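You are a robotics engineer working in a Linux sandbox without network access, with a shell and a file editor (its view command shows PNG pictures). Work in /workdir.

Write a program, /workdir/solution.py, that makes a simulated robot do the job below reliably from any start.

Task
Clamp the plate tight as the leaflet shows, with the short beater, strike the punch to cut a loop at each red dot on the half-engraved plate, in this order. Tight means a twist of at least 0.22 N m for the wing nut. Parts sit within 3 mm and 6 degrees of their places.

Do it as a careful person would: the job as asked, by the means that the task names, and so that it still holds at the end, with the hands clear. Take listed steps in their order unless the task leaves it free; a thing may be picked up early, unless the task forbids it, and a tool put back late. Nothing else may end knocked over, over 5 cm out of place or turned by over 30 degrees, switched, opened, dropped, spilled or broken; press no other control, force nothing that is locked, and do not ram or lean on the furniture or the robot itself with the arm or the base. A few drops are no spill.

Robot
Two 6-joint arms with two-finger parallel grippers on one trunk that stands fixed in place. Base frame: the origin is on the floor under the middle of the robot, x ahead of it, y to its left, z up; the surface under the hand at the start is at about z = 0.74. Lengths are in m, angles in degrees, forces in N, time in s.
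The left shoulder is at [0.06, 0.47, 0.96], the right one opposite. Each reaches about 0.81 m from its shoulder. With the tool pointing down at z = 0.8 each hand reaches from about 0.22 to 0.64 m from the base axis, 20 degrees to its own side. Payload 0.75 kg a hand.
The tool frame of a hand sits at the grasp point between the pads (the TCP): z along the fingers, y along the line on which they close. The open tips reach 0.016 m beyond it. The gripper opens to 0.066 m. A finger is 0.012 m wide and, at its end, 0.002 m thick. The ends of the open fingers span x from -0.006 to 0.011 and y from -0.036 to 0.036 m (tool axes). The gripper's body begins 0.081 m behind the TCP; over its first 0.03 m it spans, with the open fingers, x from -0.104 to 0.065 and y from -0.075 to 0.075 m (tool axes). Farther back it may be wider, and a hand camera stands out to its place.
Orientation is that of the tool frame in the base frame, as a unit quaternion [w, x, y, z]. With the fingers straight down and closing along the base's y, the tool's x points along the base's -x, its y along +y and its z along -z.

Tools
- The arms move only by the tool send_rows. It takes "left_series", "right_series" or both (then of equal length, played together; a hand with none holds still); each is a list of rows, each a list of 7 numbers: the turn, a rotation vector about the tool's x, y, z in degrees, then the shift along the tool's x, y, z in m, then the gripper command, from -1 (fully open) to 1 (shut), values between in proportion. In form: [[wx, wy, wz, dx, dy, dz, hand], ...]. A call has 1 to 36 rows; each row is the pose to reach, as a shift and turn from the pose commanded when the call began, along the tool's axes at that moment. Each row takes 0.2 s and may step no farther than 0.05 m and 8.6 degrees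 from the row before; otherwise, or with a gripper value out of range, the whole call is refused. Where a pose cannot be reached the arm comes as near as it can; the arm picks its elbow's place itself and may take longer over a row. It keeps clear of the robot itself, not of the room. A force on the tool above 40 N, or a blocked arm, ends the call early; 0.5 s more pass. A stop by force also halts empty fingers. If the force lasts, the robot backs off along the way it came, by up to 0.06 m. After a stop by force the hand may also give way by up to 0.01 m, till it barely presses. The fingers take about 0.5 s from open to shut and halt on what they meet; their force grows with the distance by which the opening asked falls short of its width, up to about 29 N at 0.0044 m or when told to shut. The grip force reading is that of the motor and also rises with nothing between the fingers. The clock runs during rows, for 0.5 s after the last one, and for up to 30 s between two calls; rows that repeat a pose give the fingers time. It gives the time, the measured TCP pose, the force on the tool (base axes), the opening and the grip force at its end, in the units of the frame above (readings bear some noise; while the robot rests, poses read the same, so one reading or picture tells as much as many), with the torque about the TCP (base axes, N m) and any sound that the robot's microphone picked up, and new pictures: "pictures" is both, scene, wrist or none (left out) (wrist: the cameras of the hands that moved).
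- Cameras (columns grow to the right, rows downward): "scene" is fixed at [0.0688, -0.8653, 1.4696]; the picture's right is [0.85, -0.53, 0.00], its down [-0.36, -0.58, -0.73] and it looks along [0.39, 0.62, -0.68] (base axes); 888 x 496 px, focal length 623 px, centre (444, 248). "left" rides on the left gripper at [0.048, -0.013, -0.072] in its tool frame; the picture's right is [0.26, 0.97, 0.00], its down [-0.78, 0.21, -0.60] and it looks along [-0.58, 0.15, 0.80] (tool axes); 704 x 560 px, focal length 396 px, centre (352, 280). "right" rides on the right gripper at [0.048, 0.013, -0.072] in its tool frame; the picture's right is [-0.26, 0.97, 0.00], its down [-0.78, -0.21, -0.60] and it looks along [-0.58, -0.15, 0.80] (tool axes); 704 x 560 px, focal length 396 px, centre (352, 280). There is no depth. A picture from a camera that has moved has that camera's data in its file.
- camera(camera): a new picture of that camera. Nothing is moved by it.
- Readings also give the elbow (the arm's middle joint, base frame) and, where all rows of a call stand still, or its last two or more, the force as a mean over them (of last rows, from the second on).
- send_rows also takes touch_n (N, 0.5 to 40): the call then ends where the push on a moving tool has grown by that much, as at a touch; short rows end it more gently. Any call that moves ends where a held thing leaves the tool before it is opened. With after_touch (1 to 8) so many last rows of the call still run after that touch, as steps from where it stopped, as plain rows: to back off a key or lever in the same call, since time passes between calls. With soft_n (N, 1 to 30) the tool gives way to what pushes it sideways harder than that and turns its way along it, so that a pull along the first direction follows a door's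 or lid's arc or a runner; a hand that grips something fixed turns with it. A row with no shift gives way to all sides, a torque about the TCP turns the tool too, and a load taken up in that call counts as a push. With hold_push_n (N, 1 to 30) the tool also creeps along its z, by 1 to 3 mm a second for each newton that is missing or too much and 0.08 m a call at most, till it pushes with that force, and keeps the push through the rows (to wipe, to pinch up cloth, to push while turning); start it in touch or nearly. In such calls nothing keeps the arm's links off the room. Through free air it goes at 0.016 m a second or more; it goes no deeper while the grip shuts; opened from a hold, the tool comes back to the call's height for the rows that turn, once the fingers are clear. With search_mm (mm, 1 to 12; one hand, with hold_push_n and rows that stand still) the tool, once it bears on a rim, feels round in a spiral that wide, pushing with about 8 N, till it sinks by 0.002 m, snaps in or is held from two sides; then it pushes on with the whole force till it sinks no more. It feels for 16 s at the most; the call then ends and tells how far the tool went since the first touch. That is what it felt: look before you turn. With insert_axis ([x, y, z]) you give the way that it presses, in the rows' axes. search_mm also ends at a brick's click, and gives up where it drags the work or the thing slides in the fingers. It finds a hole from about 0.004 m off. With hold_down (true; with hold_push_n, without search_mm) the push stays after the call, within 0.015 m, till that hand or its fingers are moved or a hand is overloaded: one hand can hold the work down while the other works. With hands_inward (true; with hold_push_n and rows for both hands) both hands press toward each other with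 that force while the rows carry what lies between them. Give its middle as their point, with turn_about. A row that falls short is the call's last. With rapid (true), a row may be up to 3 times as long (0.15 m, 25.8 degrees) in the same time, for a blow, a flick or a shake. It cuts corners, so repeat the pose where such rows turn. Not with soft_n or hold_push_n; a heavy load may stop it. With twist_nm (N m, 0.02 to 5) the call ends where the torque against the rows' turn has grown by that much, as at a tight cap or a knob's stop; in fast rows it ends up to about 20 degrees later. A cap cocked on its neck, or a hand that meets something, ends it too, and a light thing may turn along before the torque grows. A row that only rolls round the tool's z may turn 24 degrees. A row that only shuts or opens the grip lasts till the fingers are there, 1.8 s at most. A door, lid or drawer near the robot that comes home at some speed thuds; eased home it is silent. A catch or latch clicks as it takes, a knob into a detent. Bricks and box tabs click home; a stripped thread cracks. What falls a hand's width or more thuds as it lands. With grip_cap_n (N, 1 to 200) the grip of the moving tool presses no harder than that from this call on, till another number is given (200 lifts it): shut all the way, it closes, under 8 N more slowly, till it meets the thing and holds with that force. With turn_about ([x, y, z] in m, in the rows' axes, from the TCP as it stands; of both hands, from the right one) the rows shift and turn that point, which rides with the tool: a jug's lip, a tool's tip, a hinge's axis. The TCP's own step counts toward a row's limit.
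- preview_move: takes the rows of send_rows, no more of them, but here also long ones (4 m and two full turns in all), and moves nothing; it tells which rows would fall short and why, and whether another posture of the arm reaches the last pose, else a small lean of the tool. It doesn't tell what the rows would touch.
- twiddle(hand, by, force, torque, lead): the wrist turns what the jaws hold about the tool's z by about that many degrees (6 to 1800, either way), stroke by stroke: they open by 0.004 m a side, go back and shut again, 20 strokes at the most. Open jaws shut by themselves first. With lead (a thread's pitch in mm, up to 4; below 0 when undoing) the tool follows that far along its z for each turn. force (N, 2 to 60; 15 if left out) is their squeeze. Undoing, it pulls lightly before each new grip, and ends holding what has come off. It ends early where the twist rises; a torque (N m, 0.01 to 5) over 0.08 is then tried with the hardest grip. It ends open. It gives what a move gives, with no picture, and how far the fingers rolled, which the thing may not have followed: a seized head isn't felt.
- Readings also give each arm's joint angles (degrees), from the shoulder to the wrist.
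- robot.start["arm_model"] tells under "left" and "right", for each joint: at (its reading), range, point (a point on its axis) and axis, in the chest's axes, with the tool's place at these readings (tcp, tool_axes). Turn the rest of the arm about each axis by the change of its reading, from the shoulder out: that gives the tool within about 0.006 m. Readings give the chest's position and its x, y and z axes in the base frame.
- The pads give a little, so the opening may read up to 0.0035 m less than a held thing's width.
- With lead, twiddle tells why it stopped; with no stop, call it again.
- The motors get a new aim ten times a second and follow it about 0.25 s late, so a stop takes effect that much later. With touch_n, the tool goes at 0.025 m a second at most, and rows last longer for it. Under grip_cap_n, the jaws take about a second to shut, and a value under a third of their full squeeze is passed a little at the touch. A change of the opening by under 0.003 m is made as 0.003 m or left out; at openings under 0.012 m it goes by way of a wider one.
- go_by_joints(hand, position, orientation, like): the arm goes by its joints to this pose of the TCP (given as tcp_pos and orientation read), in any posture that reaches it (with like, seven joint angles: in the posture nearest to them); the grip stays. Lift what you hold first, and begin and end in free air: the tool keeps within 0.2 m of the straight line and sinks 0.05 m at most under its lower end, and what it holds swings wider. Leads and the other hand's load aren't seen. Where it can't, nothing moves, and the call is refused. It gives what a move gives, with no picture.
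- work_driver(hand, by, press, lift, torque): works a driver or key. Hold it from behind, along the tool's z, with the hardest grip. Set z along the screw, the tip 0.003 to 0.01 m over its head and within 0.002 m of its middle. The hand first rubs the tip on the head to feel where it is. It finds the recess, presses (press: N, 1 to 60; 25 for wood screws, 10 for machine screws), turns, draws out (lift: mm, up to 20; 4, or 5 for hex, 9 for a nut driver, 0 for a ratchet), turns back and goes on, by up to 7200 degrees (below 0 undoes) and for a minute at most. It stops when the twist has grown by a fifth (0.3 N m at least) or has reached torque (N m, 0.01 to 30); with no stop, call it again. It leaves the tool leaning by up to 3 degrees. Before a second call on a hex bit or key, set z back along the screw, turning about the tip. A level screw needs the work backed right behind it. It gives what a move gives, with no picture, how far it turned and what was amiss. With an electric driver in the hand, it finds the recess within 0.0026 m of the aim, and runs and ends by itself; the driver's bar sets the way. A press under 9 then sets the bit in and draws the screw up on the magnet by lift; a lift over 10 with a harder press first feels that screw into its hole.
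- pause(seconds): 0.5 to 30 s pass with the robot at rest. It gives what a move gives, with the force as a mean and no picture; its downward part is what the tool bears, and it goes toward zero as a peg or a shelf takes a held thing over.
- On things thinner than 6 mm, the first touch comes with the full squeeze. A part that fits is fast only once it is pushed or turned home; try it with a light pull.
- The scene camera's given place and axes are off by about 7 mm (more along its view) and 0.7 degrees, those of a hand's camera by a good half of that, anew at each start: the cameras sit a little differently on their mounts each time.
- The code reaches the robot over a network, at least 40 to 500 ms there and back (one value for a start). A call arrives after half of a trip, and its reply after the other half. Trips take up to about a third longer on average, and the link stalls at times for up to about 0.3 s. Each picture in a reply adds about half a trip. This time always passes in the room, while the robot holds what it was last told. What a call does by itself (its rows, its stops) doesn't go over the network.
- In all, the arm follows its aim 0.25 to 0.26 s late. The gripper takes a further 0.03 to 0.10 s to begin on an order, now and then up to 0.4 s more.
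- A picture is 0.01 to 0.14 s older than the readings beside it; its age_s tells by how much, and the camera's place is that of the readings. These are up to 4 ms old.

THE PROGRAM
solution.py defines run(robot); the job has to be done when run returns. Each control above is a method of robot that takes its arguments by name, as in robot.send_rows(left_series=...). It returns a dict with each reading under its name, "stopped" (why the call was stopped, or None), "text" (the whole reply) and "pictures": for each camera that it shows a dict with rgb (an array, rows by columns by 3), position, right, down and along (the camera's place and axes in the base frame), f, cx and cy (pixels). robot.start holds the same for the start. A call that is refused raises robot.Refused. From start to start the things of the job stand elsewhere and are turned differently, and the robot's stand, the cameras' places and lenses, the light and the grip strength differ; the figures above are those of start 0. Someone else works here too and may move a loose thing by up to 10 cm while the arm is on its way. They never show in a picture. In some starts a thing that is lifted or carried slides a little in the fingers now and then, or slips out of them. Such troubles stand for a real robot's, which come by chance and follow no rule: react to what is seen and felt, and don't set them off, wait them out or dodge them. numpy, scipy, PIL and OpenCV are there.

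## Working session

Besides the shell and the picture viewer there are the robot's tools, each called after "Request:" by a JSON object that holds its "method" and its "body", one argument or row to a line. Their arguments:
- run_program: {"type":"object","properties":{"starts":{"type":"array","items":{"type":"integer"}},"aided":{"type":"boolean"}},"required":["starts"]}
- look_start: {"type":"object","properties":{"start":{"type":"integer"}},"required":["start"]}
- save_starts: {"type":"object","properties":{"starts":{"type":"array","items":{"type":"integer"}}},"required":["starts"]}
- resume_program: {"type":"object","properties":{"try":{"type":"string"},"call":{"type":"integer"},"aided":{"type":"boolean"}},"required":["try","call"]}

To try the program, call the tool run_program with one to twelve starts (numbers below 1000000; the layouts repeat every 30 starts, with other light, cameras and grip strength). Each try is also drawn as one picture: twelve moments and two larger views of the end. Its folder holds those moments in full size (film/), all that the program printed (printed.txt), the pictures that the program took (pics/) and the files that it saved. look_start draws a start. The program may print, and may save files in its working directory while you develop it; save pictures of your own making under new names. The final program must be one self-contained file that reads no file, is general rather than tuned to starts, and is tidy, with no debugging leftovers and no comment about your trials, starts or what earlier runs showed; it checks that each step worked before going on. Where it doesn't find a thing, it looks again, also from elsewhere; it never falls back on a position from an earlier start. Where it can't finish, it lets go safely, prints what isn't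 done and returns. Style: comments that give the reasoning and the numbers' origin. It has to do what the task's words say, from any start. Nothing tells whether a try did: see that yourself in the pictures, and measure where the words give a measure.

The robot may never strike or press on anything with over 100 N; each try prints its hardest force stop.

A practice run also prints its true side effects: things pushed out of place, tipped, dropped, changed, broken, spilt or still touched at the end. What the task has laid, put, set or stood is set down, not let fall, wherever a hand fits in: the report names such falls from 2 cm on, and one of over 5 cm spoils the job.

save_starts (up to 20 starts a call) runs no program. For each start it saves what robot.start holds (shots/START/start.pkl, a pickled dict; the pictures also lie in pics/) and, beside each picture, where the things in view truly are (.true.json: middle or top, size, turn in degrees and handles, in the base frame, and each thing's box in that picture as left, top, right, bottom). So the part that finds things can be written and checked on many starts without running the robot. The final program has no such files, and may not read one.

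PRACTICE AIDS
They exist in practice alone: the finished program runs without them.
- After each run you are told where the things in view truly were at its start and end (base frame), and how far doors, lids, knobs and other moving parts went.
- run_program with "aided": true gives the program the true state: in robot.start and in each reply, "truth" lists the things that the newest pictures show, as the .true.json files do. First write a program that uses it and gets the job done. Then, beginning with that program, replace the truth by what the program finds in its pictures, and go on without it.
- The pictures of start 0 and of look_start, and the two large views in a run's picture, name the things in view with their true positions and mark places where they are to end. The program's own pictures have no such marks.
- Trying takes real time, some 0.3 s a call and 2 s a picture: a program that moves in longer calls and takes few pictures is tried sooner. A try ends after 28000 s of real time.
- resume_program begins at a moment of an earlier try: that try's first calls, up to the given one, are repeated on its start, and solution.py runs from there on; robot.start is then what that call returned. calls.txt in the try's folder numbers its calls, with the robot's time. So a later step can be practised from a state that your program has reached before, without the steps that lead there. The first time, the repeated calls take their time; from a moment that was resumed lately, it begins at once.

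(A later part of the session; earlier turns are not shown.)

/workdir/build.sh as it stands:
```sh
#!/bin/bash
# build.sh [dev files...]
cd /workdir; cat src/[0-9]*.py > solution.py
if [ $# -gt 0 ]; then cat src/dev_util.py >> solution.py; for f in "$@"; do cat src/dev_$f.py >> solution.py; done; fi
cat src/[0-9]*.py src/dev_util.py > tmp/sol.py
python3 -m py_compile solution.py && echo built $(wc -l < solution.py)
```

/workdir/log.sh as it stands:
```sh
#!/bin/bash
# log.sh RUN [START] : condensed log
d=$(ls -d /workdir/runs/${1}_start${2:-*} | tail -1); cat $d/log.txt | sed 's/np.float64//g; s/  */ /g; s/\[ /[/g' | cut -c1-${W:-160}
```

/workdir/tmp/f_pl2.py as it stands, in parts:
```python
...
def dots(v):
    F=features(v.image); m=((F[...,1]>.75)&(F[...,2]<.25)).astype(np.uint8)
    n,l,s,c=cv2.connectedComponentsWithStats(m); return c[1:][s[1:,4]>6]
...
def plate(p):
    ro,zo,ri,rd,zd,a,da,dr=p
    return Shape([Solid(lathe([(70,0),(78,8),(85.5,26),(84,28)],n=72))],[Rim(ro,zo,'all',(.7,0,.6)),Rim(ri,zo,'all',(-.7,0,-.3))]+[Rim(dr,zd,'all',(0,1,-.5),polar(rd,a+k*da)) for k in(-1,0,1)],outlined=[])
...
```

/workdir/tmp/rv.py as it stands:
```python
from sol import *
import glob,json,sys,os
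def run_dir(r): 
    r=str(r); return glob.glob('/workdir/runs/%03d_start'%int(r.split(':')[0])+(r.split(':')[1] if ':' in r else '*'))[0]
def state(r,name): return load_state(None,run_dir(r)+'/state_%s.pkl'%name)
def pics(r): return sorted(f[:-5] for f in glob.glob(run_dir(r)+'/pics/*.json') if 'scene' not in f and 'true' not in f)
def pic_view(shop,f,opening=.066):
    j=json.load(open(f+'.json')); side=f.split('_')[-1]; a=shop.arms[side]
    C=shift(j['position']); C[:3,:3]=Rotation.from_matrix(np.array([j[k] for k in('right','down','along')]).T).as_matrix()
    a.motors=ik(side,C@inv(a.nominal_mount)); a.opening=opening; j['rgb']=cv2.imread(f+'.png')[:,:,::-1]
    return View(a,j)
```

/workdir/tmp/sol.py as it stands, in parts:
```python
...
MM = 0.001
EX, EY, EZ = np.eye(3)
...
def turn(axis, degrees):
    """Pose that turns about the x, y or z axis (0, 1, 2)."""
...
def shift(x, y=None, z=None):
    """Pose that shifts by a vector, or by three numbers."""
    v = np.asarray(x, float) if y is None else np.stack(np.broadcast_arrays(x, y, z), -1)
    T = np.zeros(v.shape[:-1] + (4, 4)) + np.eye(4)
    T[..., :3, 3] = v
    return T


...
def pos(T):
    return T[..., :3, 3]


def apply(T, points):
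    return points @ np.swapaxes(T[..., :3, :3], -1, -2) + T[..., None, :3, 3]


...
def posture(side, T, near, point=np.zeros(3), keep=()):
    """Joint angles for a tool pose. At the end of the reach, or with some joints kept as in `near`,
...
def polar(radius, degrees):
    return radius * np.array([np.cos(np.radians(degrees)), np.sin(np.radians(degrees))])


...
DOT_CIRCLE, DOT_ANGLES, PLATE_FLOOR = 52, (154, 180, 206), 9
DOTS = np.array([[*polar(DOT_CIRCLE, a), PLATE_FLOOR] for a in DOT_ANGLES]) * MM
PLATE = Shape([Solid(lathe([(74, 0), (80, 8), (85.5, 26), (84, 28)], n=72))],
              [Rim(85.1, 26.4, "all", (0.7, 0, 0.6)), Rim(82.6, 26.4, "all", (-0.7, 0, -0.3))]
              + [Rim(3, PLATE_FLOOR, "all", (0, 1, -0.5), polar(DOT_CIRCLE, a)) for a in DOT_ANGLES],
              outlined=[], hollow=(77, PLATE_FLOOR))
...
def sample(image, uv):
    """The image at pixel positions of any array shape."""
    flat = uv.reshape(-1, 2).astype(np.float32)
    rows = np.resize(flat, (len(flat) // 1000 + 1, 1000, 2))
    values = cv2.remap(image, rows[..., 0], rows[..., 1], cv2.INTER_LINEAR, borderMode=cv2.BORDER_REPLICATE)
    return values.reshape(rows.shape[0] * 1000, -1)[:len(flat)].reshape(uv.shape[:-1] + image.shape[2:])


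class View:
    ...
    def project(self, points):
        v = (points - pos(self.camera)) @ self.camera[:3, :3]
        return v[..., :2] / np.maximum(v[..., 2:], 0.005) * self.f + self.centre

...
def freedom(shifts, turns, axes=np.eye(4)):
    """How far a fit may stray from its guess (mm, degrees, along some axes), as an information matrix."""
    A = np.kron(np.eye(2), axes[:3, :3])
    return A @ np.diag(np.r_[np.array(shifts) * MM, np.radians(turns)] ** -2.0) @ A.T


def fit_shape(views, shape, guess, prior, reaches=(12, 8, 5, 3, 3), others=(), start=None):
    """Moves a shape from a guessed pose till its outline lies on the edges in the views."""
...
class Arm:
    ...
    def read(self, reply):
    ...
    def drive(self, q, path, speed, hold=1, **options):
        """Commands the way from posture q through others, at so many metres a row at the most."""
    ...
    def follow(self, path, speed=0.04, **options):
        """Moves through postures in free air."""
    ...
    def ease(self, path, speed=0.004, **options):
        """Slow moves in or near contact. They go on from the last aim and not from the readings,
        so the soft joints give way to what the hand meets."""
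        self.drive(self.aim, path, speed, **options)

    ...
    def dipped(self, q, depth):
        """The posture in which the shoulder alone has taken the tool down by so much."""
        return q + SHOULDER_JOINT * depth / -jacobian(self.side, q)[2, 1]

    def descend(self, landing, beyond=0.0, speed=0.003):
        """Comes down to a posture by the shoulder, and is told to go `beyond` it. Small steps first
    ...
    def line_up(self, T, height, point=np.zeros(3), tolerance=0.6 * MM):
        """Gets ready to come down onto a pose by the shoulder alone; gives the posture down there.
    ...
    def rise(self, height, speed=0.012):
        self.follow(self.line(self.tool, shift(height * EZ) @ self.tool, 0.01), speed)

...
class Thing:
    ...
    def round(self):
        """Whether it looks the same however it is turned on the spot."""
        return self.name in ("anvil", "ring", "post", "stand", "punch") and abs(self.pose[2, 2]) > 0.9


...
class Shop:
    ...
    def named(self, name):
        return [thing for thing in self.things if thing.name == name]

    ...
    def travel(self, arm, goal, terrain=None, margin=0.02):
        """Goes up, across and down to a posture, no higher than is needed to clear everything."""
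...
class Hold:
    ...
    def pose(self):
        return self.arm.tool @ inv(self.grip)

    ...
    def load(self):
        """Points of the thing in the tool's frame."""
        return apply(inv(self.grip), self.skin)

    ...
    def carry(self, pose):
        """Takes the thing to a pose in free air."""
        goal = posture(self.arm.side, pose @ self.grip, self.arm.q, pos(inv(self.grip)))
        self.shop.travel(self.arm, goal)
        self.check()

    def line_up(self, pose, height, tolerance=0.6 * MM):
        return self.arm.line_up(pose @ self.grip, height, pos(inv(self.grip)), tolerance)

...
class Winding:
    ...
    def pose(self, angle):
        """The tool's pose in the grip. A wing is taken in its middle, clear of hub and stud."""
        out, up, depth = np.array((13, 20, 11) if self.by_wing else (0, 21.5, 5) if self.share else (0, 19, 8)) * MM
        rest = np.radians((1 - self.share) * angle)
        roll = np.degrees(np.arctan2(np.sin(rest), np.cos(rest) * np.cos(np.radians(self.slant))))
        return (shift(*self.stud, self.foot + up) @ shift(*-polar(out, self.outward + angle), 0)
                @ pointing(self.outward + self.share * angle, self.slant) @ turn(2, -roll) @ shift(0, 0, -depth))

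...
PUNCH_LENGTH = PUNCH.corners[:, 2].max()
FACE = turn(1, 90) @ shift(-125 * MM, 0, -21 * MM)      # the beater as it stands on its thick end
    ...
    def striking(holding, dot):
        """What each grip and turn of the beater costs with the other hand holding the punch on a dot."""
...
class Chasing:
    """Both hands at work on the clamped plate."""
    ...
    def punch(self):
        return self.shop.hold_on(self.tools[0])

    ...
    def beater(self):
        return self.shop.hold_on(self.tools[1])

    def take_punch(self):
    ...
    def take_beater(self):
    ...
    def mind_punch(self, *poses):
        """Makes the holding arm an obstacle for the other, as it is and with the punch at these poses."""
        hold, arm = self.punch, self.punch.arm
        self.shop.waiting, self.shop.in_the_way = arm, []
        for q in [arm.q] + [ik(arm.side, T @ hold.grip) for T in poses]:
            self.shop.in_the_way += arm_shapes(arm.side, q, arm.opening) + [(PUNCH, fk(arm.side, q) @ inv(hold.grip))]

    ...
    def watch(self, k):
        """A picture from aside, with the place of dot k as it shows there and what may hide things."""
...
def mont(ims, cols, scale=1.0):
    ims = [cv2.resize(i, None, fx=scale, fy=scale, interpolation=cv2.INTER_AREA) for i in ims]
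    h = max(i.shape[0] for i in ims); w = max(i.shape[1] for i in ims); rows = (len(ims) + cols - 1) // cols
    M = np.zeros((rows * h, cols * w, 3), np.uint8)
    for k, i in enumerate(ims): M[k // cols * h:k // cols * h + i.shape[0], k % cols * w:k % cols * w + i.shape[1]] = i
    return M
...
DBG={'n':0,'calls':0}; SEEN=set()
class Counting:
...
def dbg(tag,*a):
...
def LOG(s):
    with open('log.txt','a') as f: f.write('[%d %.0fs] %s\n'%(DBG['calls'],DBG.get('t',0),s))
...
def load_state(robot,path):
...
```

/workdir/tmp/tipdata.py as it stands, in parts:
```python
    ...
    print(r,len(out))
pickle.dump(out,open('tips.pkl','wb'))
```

View /workdir/tmp/a.png

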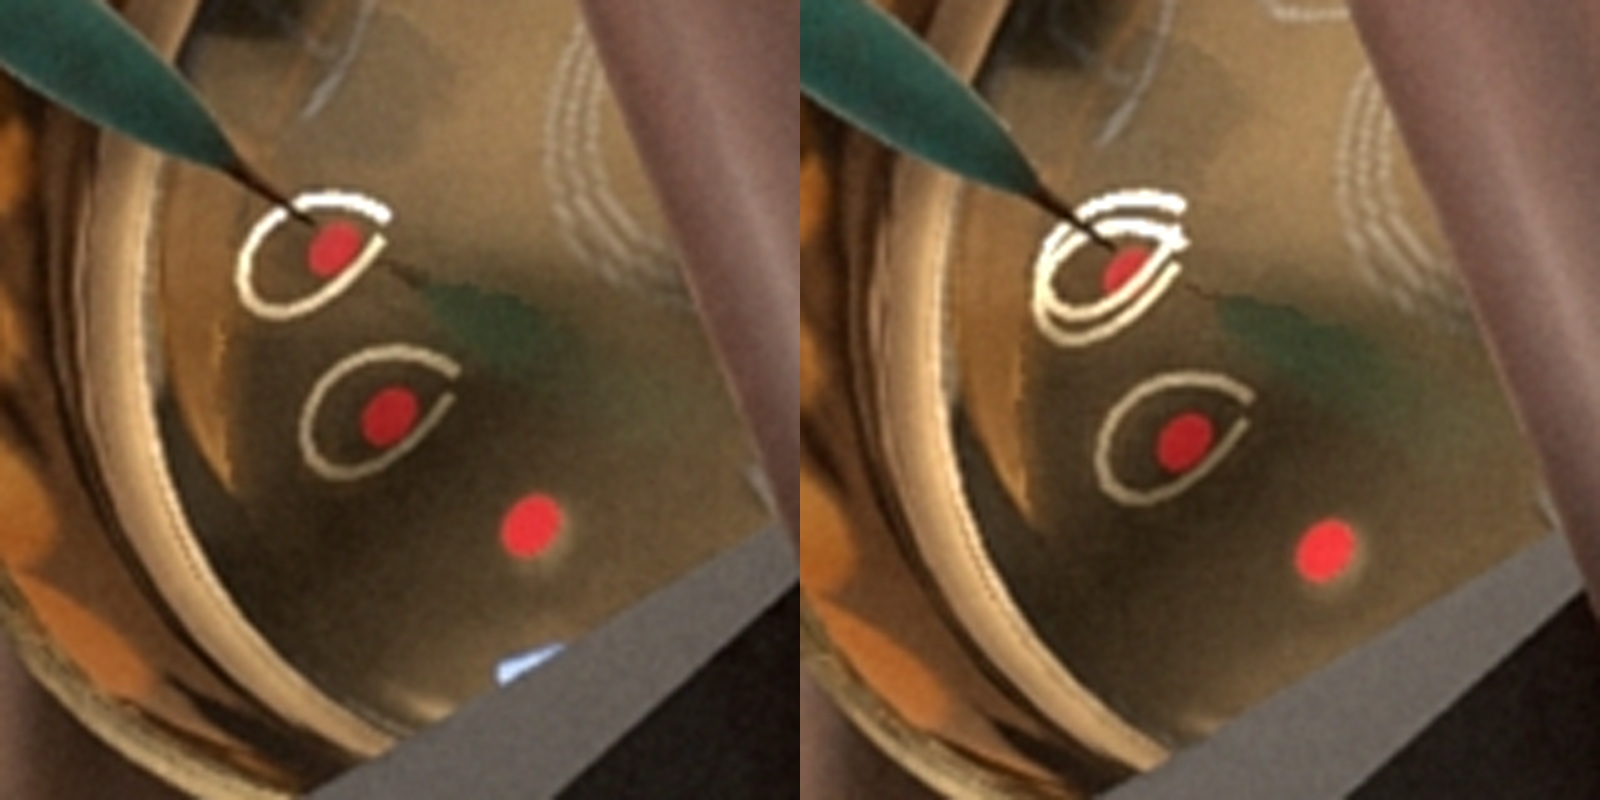

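```bash
cd /workdir/tmp; sed -i "s/elif run in('072','073'): path=.*/elif run in('072','073'): path='\/workdir\/runs\/071_start%s\/state_p2.pkl'%st\n    elif run>='074': path='\/workdir\/runs\/071_start%s\/state_tight.pkl'%st/" tipdata.py; python3 tipdata.py >/dev/null; cat > loop1.py <<'E'
from rv import *
import sol,pickle
sol.LOG=lambda s:None
ims=[]; shops={}
for e in pickle.load(open('tips.pkl','rb')):
    if e['kind']!='after' or e['r'] in('71:133','71:142','71:136'): continue
    shop=shops.setdefault(e['path'],None) or load_state(None,e['path']); shops[e['path']]=shop; plate=shop.named('plate')[0]
    v=pic_view(shop,e['file'],.046); k=int(e['blow'].split()[3])
    fit=fit_shape([v],PLATE,plate.pose,freedom([2,2,1],[.4]*3),(10,7,5,3,3),[])
    T=fit.pose@shift(DOTS[k])@turn(2,DOT_ANGLES[k])
    x,y=np.mgrid[-14:16:.15,-12:12:.15]*MM
    im=sample(v.rgb.astype(np.float32),v.project(apply(T,np.c_[x.ravel(),y.ravel(),0*x.ravel()]))).reshape(x.shape+(3,))
    im=im.astype(np.uint8)[:,:,::-1].copy(); ims.append(im)
    cv2.putText(im,'%s k%d'%(e['r'],k),(2,195),0,.5,(255,255,0),1)
cv2.imwrite('a.png',mont(ims,11))
E
python3 loop1.py
```

```text
(no output)
```

View /workdir/tmp/a.png

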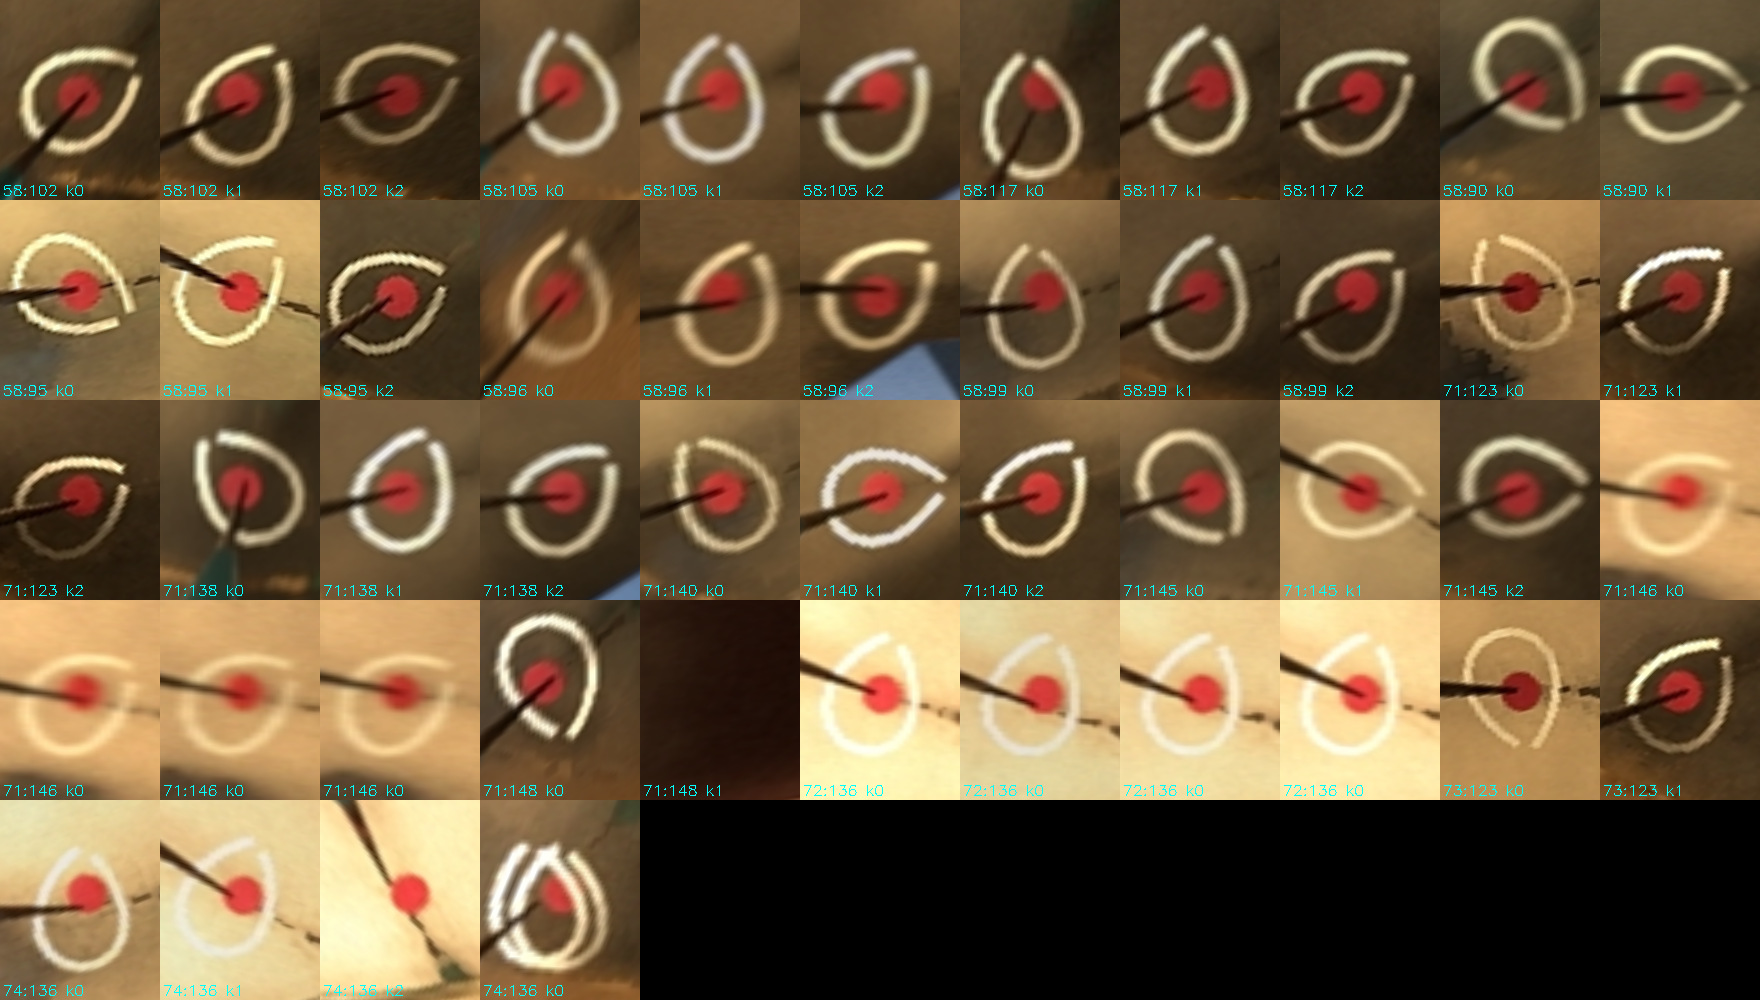

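```bash
cd /workdir
cat > src/dev_p.py <<'E'

import traceback,os
def one(r,n):
    return next((t for t in r.get('truth',[]) if n in t['name']),None)
# dx dy swing mid beyond
TRIALS=[(0,0,.16,.08,.058),(0,0,.16,.08,.04),(0,0,.16,.08,.025),(0,0,.12,.06,.03),(0,0,.22,.09,.05),(0,0,.22,.11,.03),
        (-12,0,.16,.08,.058),(-20,0,.16,.08,.058),(18,0,.16,.08,.058),(0,-12,.16,.08,.058),(0,12,.16,.08,.058),(-14,-10,.16,.08,.058)]
def run(robot):
    try:
        robot=Counting(robot)
        shop=load_state(robot,'/workdir/runs/071_start136/state_tight.pkl')
        for a in shop.arms.values(): a.read(robot.start)
        c=Chasing(shop)
        c.take_punch(); c.punch.carry(shift(c.dots[0] + 0.03 * EZ) @ c.holding.end); c.mind_punch(); c.take_beater()
        c.bias=np.array([3,-2,-2.5])*MM
        spots=apply(c.plate.pose,np.array([[*polar(r,a),PLATE_FLOOR] for r,As in ((58,(150,165,180,195,210)),(40,(145,168,192,215)),(24,(140,180,220))) for a in As])*MM)
        c.mind_punch(*[shift(s)@c.holding.end for s in spots[[0,2,4,10]]])
        c.post=np.array([20.46,25.17,111.63,103.55,29.44,53.19])
        for spot,(dx,dy,swing,mid,beyond) in zip(spots,TRIALS):
            hold,arm=c.punch,c.punch.arm
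            goal=shift(spot+c.bias)@c.holding.end
            arm.descend(hold.line_up(goal, 10 * MM,1.5*MM), 3 * MM); arm.ease([arm.dipped(arm.aim, 3 * MM)], 0.003)
            c.mind_punch()
            hold,arm=c.beater,c.beater.arm
            if arm.hold.grip is None or spot is spots[0]: pass
            head = shift(pos(c.punch.pose @ shift(PUNCH_LENGTH * EZ)) - c.bias) @ c.striking.end @ FACE
            want=np.array([dx,dy,0])*MM; corr=want.copy()
            for it in range(2):
                touch = posture(arm.side, shift(corr)@head @ hold.grip, arm.q)
                if it==0: shop.travel(arm, arm.dipped(touch,-.1))
                arm.follow([arm.dipped(touch,-.06),arm.dipped(touch,-.02)],.02)
                r=robot.camera(camera='scene'); b,p=one(r,'beater'),one(r,'teal')
                d=np.array(b['centre'])-p['centre']+[.0018-.003,.001,-.185-.02]
                dbg('near',d*1e3,b['tilt'],b['yaw'],p['tilt'],(arm.q-arm.aim))
                if it==0: corr+=want-d
            arm.follow([arm.dipped(touch,-swing)],.03)
            depths=[-mid,beyond,beyond,beyond-.05,-.03,-.06]
            with contextlib.suppress(Stopped): arm.drive(arm.dipped(touch,-swing), [arm.dipped(touch, x) for x in depths], 0.16, rapid=True)
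            st=arm.reply['stopped']; arm.follow([arm.dipped(touch,-.12)],.03)
            c.punch.arm.rise(0.015, 0.006); c.mind_punch()
            v,_,_=c.watch(1); cv2.imwrite('t%d.png'%DBG['n'],v.rgb[:,:,::-1])
            dbg('trial',dx,dy,swing,mid,beyond,st,v.project(spot[None])[0].round())
    except Exception: LOG(traceback.format_exc()); raise
E
./build.sh p
```

```text
built 3078
```

Request:
{"method": "resume_program", "body": {
  "try": "071_start136",
  "call": 1361,
  "aided": true
}}

```text
start 136: the program ran to its end; ended at 2978 s after 227 calls; force stops 0; side effects: chase punch is still touched; chase beater does not stay where it was left; picture: runs/075_start136/film.png
truly, at the start (base frame, m): round anvil middle [0.371, 0.39, 0.749], turned 174.0 degrees; leather ring middle [0.623, 0.205, 0.749], turned -98.0 degrees; half-engraved plate middle [0.411, 0.251, 0.754], turned -94.0 degrees; heel post middle [0.403, -0.368, 0.76], turned -153.0 degrees; clamp strap middle [0.328, -0.203, 0.746], turned 63.0 degrees; heel post middle [0.544, -0.303, 0.76], turned -145.0 degrees; clamp strap middle [0.68, -0.453, 0.746], turned 30.0 degrees; heel post middle [0.491, -0.26, 0.76], turned 122.0 degrees; clamp strap middle [0.558, -0.244, 0.746], turned 16.0 degrees; wing nut middle [0.409, -0.273, 0.747], turned -95.0 degrees; wing nut middle [0.345, -0.314, 0.747], turned 66.0 degrees; wing nut middle [0.649, -0.228, 0.747], turned -144.0 degrees; short beater middle [0.456, -0.495, 0.762], turned -38.0 degrees
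truly, at the end (base frame, m): leather ring middle [0.506, -0.061, 0.779], turned -98.0 degrees; half-engraved plate middle [0.505, -0.061, 0.796], turned -91.0 degrees; heel post middle [0.641, -0.06, 0.79], turned 150.0 degrees; clamp strap middle [0.451, -0.153, 0.816], turned 60.0 degrees; clamp strap middle [0.612, -0.06, 0.816], turned 3.0 degrees; wing nut middle [0.613, -0.06, 0.835], turned 117.0 degrees; wing nut middle [0.451, -0.154, 0.835], turned 99.0 degrees; short beater middle [0.517, -0.196, 0.902], turned 59.0 degrees; teal punch middle [0.487, -0.075, 0.868], turned -75.0 degrees; leaflet middle [0.827, -0.011, 0.873], turned -88.0 degrees
```

```bash
cd /workdir; W=200 ./log.sh 075 136 | grep -E '\] (near|trial|watch|Trace)|Error' ; python3 - <<'E'
import cv2,numpy as np,glob,os
fs=sorted(glob.glob('runs/075_start136/t*.png'))
ims=[cv2.resize(cv2.imread(f)[130:330,0:200],None,fx=2,fy=2,interpolation=cv2.INTER_CUBIC) for f in fs]
while len(ims)%4: ims.append(ims[0]*0)
cv2.imwrite('tmp/a.png',np.vstack([np.hstack(ims[i:i+4]) for i in range(0,len(ims),4)]))
E
```

```text
[1394 0s] near [-8.2 4. 0. ] 90 -6 2 [-0.06 0.33 -0.38 -0.25 0.21 -0.08]
[1396 0s] near [-1.2 -0. 0. ] 90 -4 2 [-0.1 0.4 -0.42 -0.36 0.69 0.14]
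[1402 2658s] watch m0.79/87 m0.47/144 [0.05 -3.58 -0.69] [-2.02 0.2 -0.4 -0.2 -1.38 0.02] #141
[1402 2658s] trial 0 0 0.16 0.08 0.058 None [93. 195.]
[1409 0s] near [-8.2 4. 1. ] 89 -24 3 [-0.05 0.23 -0.18 -0.21 0.1 0.02]
[1411 0s] near [-2.2 -2. 2. ] 89 -14 3 [-0.18 0.06 -0.11 -0.49 0.78 -0.01]
[1417 2685s] watch m0.84/85 m0.56/138 [0.17 -3.5 -0.69] [-4.81 0.16 -0.58 -0.26 -1.81 0.08] #142
[1417 2685s] trial 0 0 0.16 0.08 0.04 None [99. 219.]
[1424 0s] near [-9.2 4. -2. ] 89 -38 4 [0.08 0.14 0.63 -0.24 0.06 -0.35]
[1426 0s] near [1.8 -0. 6. ] 89 -21 4 [-0.14 0.19 -0.37 -0.48 0.65 0.26]
[1432 2711s] watch m0.86/83 m0.53/135 [-0.13 -3.29 -0.99] [-5.25 0.33 -0.75 -0.21 -2.78 -0.12] #143
[1432 2711s] trial 0 0 0.16 0.08 0.025 None [107. 245.]
[1442 0s] near [-11.2 3. 0. ] 89 -35 5 [-0.02 -0.15 0.77 -0.44 0.16 -0.3 ]
[1444 0s] near [2.8 1. 2. ] 89 -25 5 [-0.05 0.46 -0.23 -0.2 0.48 -0.03]
[1450 2742s] watch m0.85/82 m0.51/137 [0.12 -3.3 -0.74] [-7.09 0.41 -1.33 -0.22 -3.4 -0.36] #144
[1450 2742s] trial 0 0 0.12 0.06 0.03 None [124. 255.]
[1459 0s] near [-9.2 5. 1. ] 88 -38 5 [-0.07 0.45 -0.29 -0.48 0.29 0.33]
[1461 0s] near [-0.2 -0. 4. ] 89 -22 5 [-0.1 0.18 -0.5 -0.4 0.65 0. ]
[1467 2771s] watch m0.88/80 m0.53/105 [0.26 -3.6 -0.44] [-7.08 0.92 -2.06 -0.07 -5.78 -1.05] #145
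[1467 2771s] trial 0 0 0.22 0.09 0.05 None [142. 270.]
[1475 0s] near [-6.2 4. 2. ] 89 -28 6 [-0.06 0.26 -0.06 -0.19 0.13 -0.59]
[1477 0s] near [-0.2 -1. 0. ] 89 -28 6 [-0.15 0.49 -0.38 -0.38 0.67 0.14]
[1483 2800s] watch m0.86/80 m0.35/144 [0.51 -2.82 -0.74] [-7.33 0.93 -2.41 -0.07 -6.51 -1.03] #146
[1483 2800s] trial 0 0 0.22 0.11 0.03 None [120. 187.]
[1494 0s] near [-20.2 3. 3. ] 89 -28 7 [-0.1 0.28 -0.13 -0.48 0.57 0.08]
[1496 0s] near [-10.2 -0. 1. ] 89 -31 7 [-0.21 0.15 -0.32 -0.44 0.25 0.24]
[1502 2831s] watch m0.86/77 m0.35/139 [0.12 -2.74 -0.91] [-8.72 -0.26 -2.08 -0.37 -7.81 1.11] #147
[1502 2831s] trial -12 0 0.16 0.08 0.058 None [125. 209.]
[1512 0s] near [-30.2 4. 5. ] 87 -46 8 [-0.09 -0.02 0.61 -0.45 0.16 -0.3 ]
[1514 0s] near [-18.2 1. 3. ] 88 -37 8 [-0.12 0.24 -0.1 -0.39 0.61 0.03]
[1520 2862s] watch m0.67/81 m0.38/104 [0.1 -3.39 -1.01] [-8.74 -0.55 0.46 -0.18 -2.47 -0.05] #148
[1520 2862s] trial -20 0 0.16 0.08 0.058 None [140. 230.]
[1527 0s] near [6.8 12. 8. ] 81 -59 8 [0.05 0.33 0.55 -0.24 0.08 0.1 ]
[1529 0s] near [18.8 -0. 4. ] 81 -54 8 [-0.04 0.54 -0.33 -0.29 0.54 -0.09]
[1535 2888s] watch m0.61/72 m0.47/99 [0.31 -3.34 -0.47] [-10.7 0.66 -5.77 -0.01 -14.66 -0.65] #149
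[1535 2888s] trial 18 0 0.16 0.08 0.058 None [166. 237.]
[1546 0s] near [-3.2 -10. 11. ] 92 105 10 [-0.01 0.5 -0.47 -0.5 0.06 0.06]
[1548 0s] near [-1.2 -13. 4. ] 93 93 10 [-0.03 0.13 -0.17 -0.21 0.56 -0.35]
[1554 2920s] watch m0.84/62 m0.44/144 [0.9 -2.31 -1.36] [-20.77 1.66 -3.95 -0.11 -11.52 -0.13] #150
[1554 2920s] trial 0 -12 0.16 0.08 0.058 None [147. 174.]
[1562 0s] near [-7.2 18. 3. ] 90 -22 11 [-0.07 0.21 0.46 -0.46 0.08 -0.35]
[1564 0s] near [1.8 12. 4. ] 91 43 11 [-0.09 0.61 -0.59 -0.34 0.56 0.18]
[1570 2947s] watch m0.30/67 m0.58/66 [0.04 -3.37 -0.52] [-20.77 1.66 -3.95 -0.11 -11.52 -0.13] #151
[1570 2947s] trial 0 12 0.16 0.08 0.058 None [188. 196.]
[1579 0s] near [-20.2 -25. -24. ] 82 -146 13 [-0. -1.99 -0.43 1.88 0.85 -1.58]
[1582 0s] near [-13.2 -5. -21. ] 85 -149 12 [0.04 -0.15 -0.81 0.14 0.16 0.21]
[1588 2978s] watch m0.23/26 m0.08/85 [-1.38 -0.03 0.23] [-20.77 1.66 -3.95 -0.11 -11.52 -0.13] #152
[1588 2978s] trial -14 -10 0.16 0.08 0.058 None [176. 213.]
```

View /workdir/tmp/a.png

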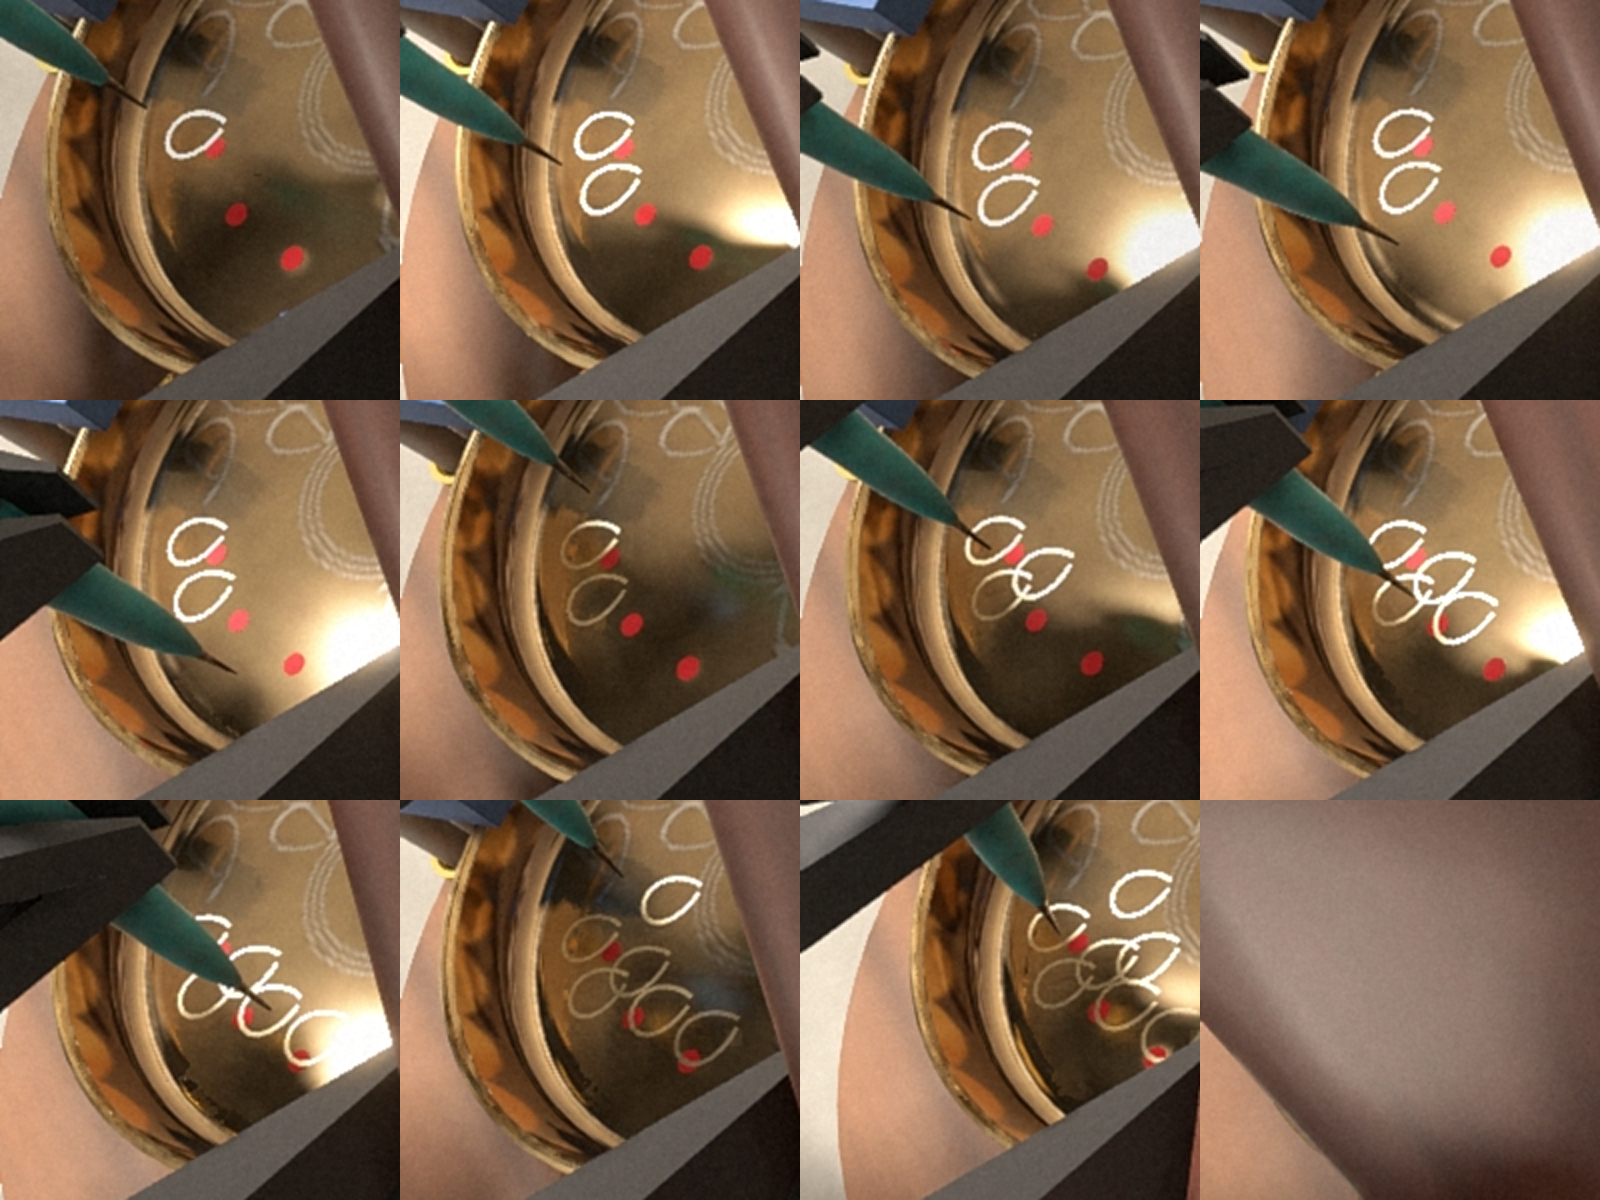

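```bash
cd /workdir; python3 - <<'E'
import glob,re
for d in sorted(glob.glob('runs/07[1-5]_start*')):
    T={int(l.split()[0]):float(l.split()[1]) for l in open(d+'/calls.txt') if l[0].isdigit()}
    for l in open(d+'/log.txt'):
        if '] blow' in l or '] trial' in l:
            n=int(l[1:].split()[0])
            print(d[5:],' '.join(l.split()[2:8]),[round(T[i]-T[i-1],1) for i in range(n-5,n+1) if i-1 in T])
E
```

```text
071_start123 blow 0 0.058 6.889 61.56 [-44.4 [0.9, 4.4, 1.9, 1.7, 4.1, 1.0]
071_start123 blow 1 0.058 8.222 103.7 [-50.2 [1.0, 4.5, 1.9, 1.7, 4.2, 0.9]
071_start123 blow 2 0.058 15.89 108.3 [-45.1 [0.9, 4.8, 1.9, 1.7, 4.2, 0.9]
071_start133 blow 0 0.058 0 0 [-51. [0.9, 5.6, 1.9, 1.6, 5.2, 0.8]
071_start133 blow 0 0.068 0 0 [-50. [0.8, 5.6, 1.9, 1.6, 3.7, 0.8]
071_start133 blow 0 0.078 0 0 [-52. [0.9, 5.3, 1.9, 1.6, 3.7, 0.9]
071_start133 blow 0 0.078 0 0 [-51. [0.8, 5.5, 1.8, 1.7, 3.8, 0.8]
071_start136 blow 0 0.058 0.3333 0.1111 [-43.3 [1.1, 4.3, 2.2, 1.7, 3.9, 0.9]
071_start136 blow 0 0.068 0.3333 0.3333 [-44.3 [0.9, 4.5, 2.1, 1.7, 3.9, 0.9]
071_start136 blow 0 0.078 0.1111 0.3333 [-44.3 [0.9, 4.5, 2.1, 1.7, 3.9, 1.0]
071_start136 blow 0 0.078 0.1111 0.1111 [-39.3 [0.9, 4.8, 2.1, 1.7, 3.9, 0.9]
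071_start138 blow 0 0.058 17.56 136.8 [-45.8 [1.1, 5.2, 2.1, 1.8, 4.6, 1.2]
071_start138 blow 1 0.058 15.11 130.6 [-50.1 [1.1, 4.4, 2.1, 1.9, 4.2, 1.0]
071_start138 blow 2 0.058 15.56 135.9 [-43.3 [1.1, 4.6, 2.1, 1.9, 4.2, 1.1]
071_start140 blow 0 0.058 4.333 95.78 [-44.6 [0.7, 4.2, 1.7, 1.6, 4.4, 0.7]
071_start140 blow 1 0.058 7.222 107.1 [-51.8 [0.8, 4.6, 1.8, 1.6, 4.6, 0.8]
071_start140 blow 2 0.058 25.44 133.2 [-45. [0.7, 4.2, 1.8, 1.6, 4.0, 0.8]
071_start142 blow 0 0.058 0 2.333 [-41.9 [5.2, 2.1, 0.9, 2.3, 4.6, 0.9]
071_start142 blow 0 0.068 0 0 [-40.9 [5.3, 2.1, 0.9, 2.3, 4.7, 0.9]
071_start142 blow 0 0.078 0 0 [-41.9 [5.3, 2.1, 0.9, 2.3, 4.6, 0.9]
071_start142 blow 0 0.078 0 0 [-41.9 [5.0, 2.1, 0.9, 2.3, 4.2, 0.9]
071_start145 blow 0 0.058 1.222 108.8 [-48. [0.8, 4.5, 1.8, 1.6, 4.7, 0.8]
071_start145 blow 1 0.058 0 57.11 [-53.1 [0.8, 4.2, 1.8, 1.6, 4.1, 0.8]
071_start145 blow 2 0.058 17.33 130.8 [-46.1 [0.8, 4.6, 1.8, 1.6, 4.2, 0.8]
071_start146 blow 0 0.058 0 7.333 [-47.1 [5.5, 2.0, 0.8, 2.3, 5.3, 0.8]
071_start146 blow 0 0.068 0 3 [-49.1 [5.4, 2.0, 0.8, 2.5, 5.1, 0.8]
071_start146 blow 0 0.078 0 0.4444 [-45.1 [5.7, 2.0, 0.7, 2.8, 5.3, 0.8]
071_start146 blow 0 0.078 0 1.222 [-45.1 [6.1, 2.0, 0.8, 3.1, 5.4, 0.7]
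071_start148 blow 0 0.058 0 118.8 [-45.5 [1.0, 4.8, 2.6, 1.8, 4.1, 1.0]
071_start148 blow 1 0.058 6.556 1.333 [-50.5 [1.0, 4.7, 2.1, 1.8, 4.1, 1.0]
072_start136 blow 0 0.058 0 1.444 [-42.3 [0.8, 5.1, 1.9, 1.8, 4.5, 0.9]
072_start136 blow 0 0.068 0 2.111 [-44.3 [0.9, 4.8, 1.9, 1.7, 4.3, 0.9]
072_start136 blow 0 0.078 0 2.778 [-41.3 [0.9, 5.3, 1.9, 1.8, 4.6, 0.8]
072_start136 blow 0 0.078 0 1.667 [-41.3 [0.9, 4.8, 1.9, 1.7, 4.8, 0.9]
073_start123 blow 0 0.058 3.667 49.78 [-46.4 [0.9, 4.7, 1.9, 1.7, 4.3, 0.9]
073_start123 blow 1 0.058 20.89 115.7 [-51.3 [1.0, 5.2, 1.9, 1.8, 4.6, 0.9]
074_start136 blow 0 0.058 0.5556 54 [-43.3 [2.5, 1.8, 2.0, 1.7, 4.4, 0.9]
074_start136 blow 1 0.058 0.3333 1.333 [-47.1 [2.4, 1.9, 2.2, 1.7, 3.9, 0.9]
074_start136 blow 2 0.058 2.667 1.667 [-41. [2.2, 1.8, 2.1, 1.7, 3.9, 0.9]
074_start136 blow 0 0.058 0.5556 142 [-39.3 [2.5, 2.0, 2.0, 1.7, 4.3, 1.0]
075_start136 trial 0 0 0.16 0.08 0.058 [2.1, 2.1, 1.5, 1.7, 4.6, 0.9]
075_start136 trial 0 0 0.16 0.08 0.04 [2.0, 2.2, 1.5, 1.7, 4.0, 0.8]
075_start136 trial 0 0 0.16 0.08 0.025 [2.1, 2.1, 1.5, 1.7, 4.0, 0.9]
075_start136 trial 0 0 0.12 0.06 0.03 [1.9, 2.1, 1.5, 1.7, 4.3, 1.0]
075_start136 trial 0 0 0.22 0.09 0.05 [2.4, 2.6, 1.5, 1.7, 4.0, 0.9]
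075_start136 trial 0 0 0.22 0.11 0.03 [2.4, 2.3, 1.5, 1.7, 3.7, 0.9]
075_start136 trial -12 0 0.16 0.08 0.058 [2.2, 2.1, 1.5, 1.7, 4.0, 0.9]
075_start136 trial -20 0 0.16 0.08 0.058 [2.0, 2.1, 1.5, 1.7, 3.8, 0.9]
075_start136 trial 18 0 0.16 0.08 0.058 [2.1, 2.2, 1.5, 1.7, 3.8, 0.9]
075_start136 trial 0 -12 0.16 0.08 0.058 [2.2, 2.1, 1.5, 1.8, 3.8, 0.9]
075_start136 trial 0 12 0.16 0.08 0.058 [2.0, 2.1, 1.5, 1.7, 3.6, 0.9]
075_start136 trial -14 -10 0.16 0.08 0.058 [2.2, 2.1, 1.5, 1.7, 3.8, 1.0]
```

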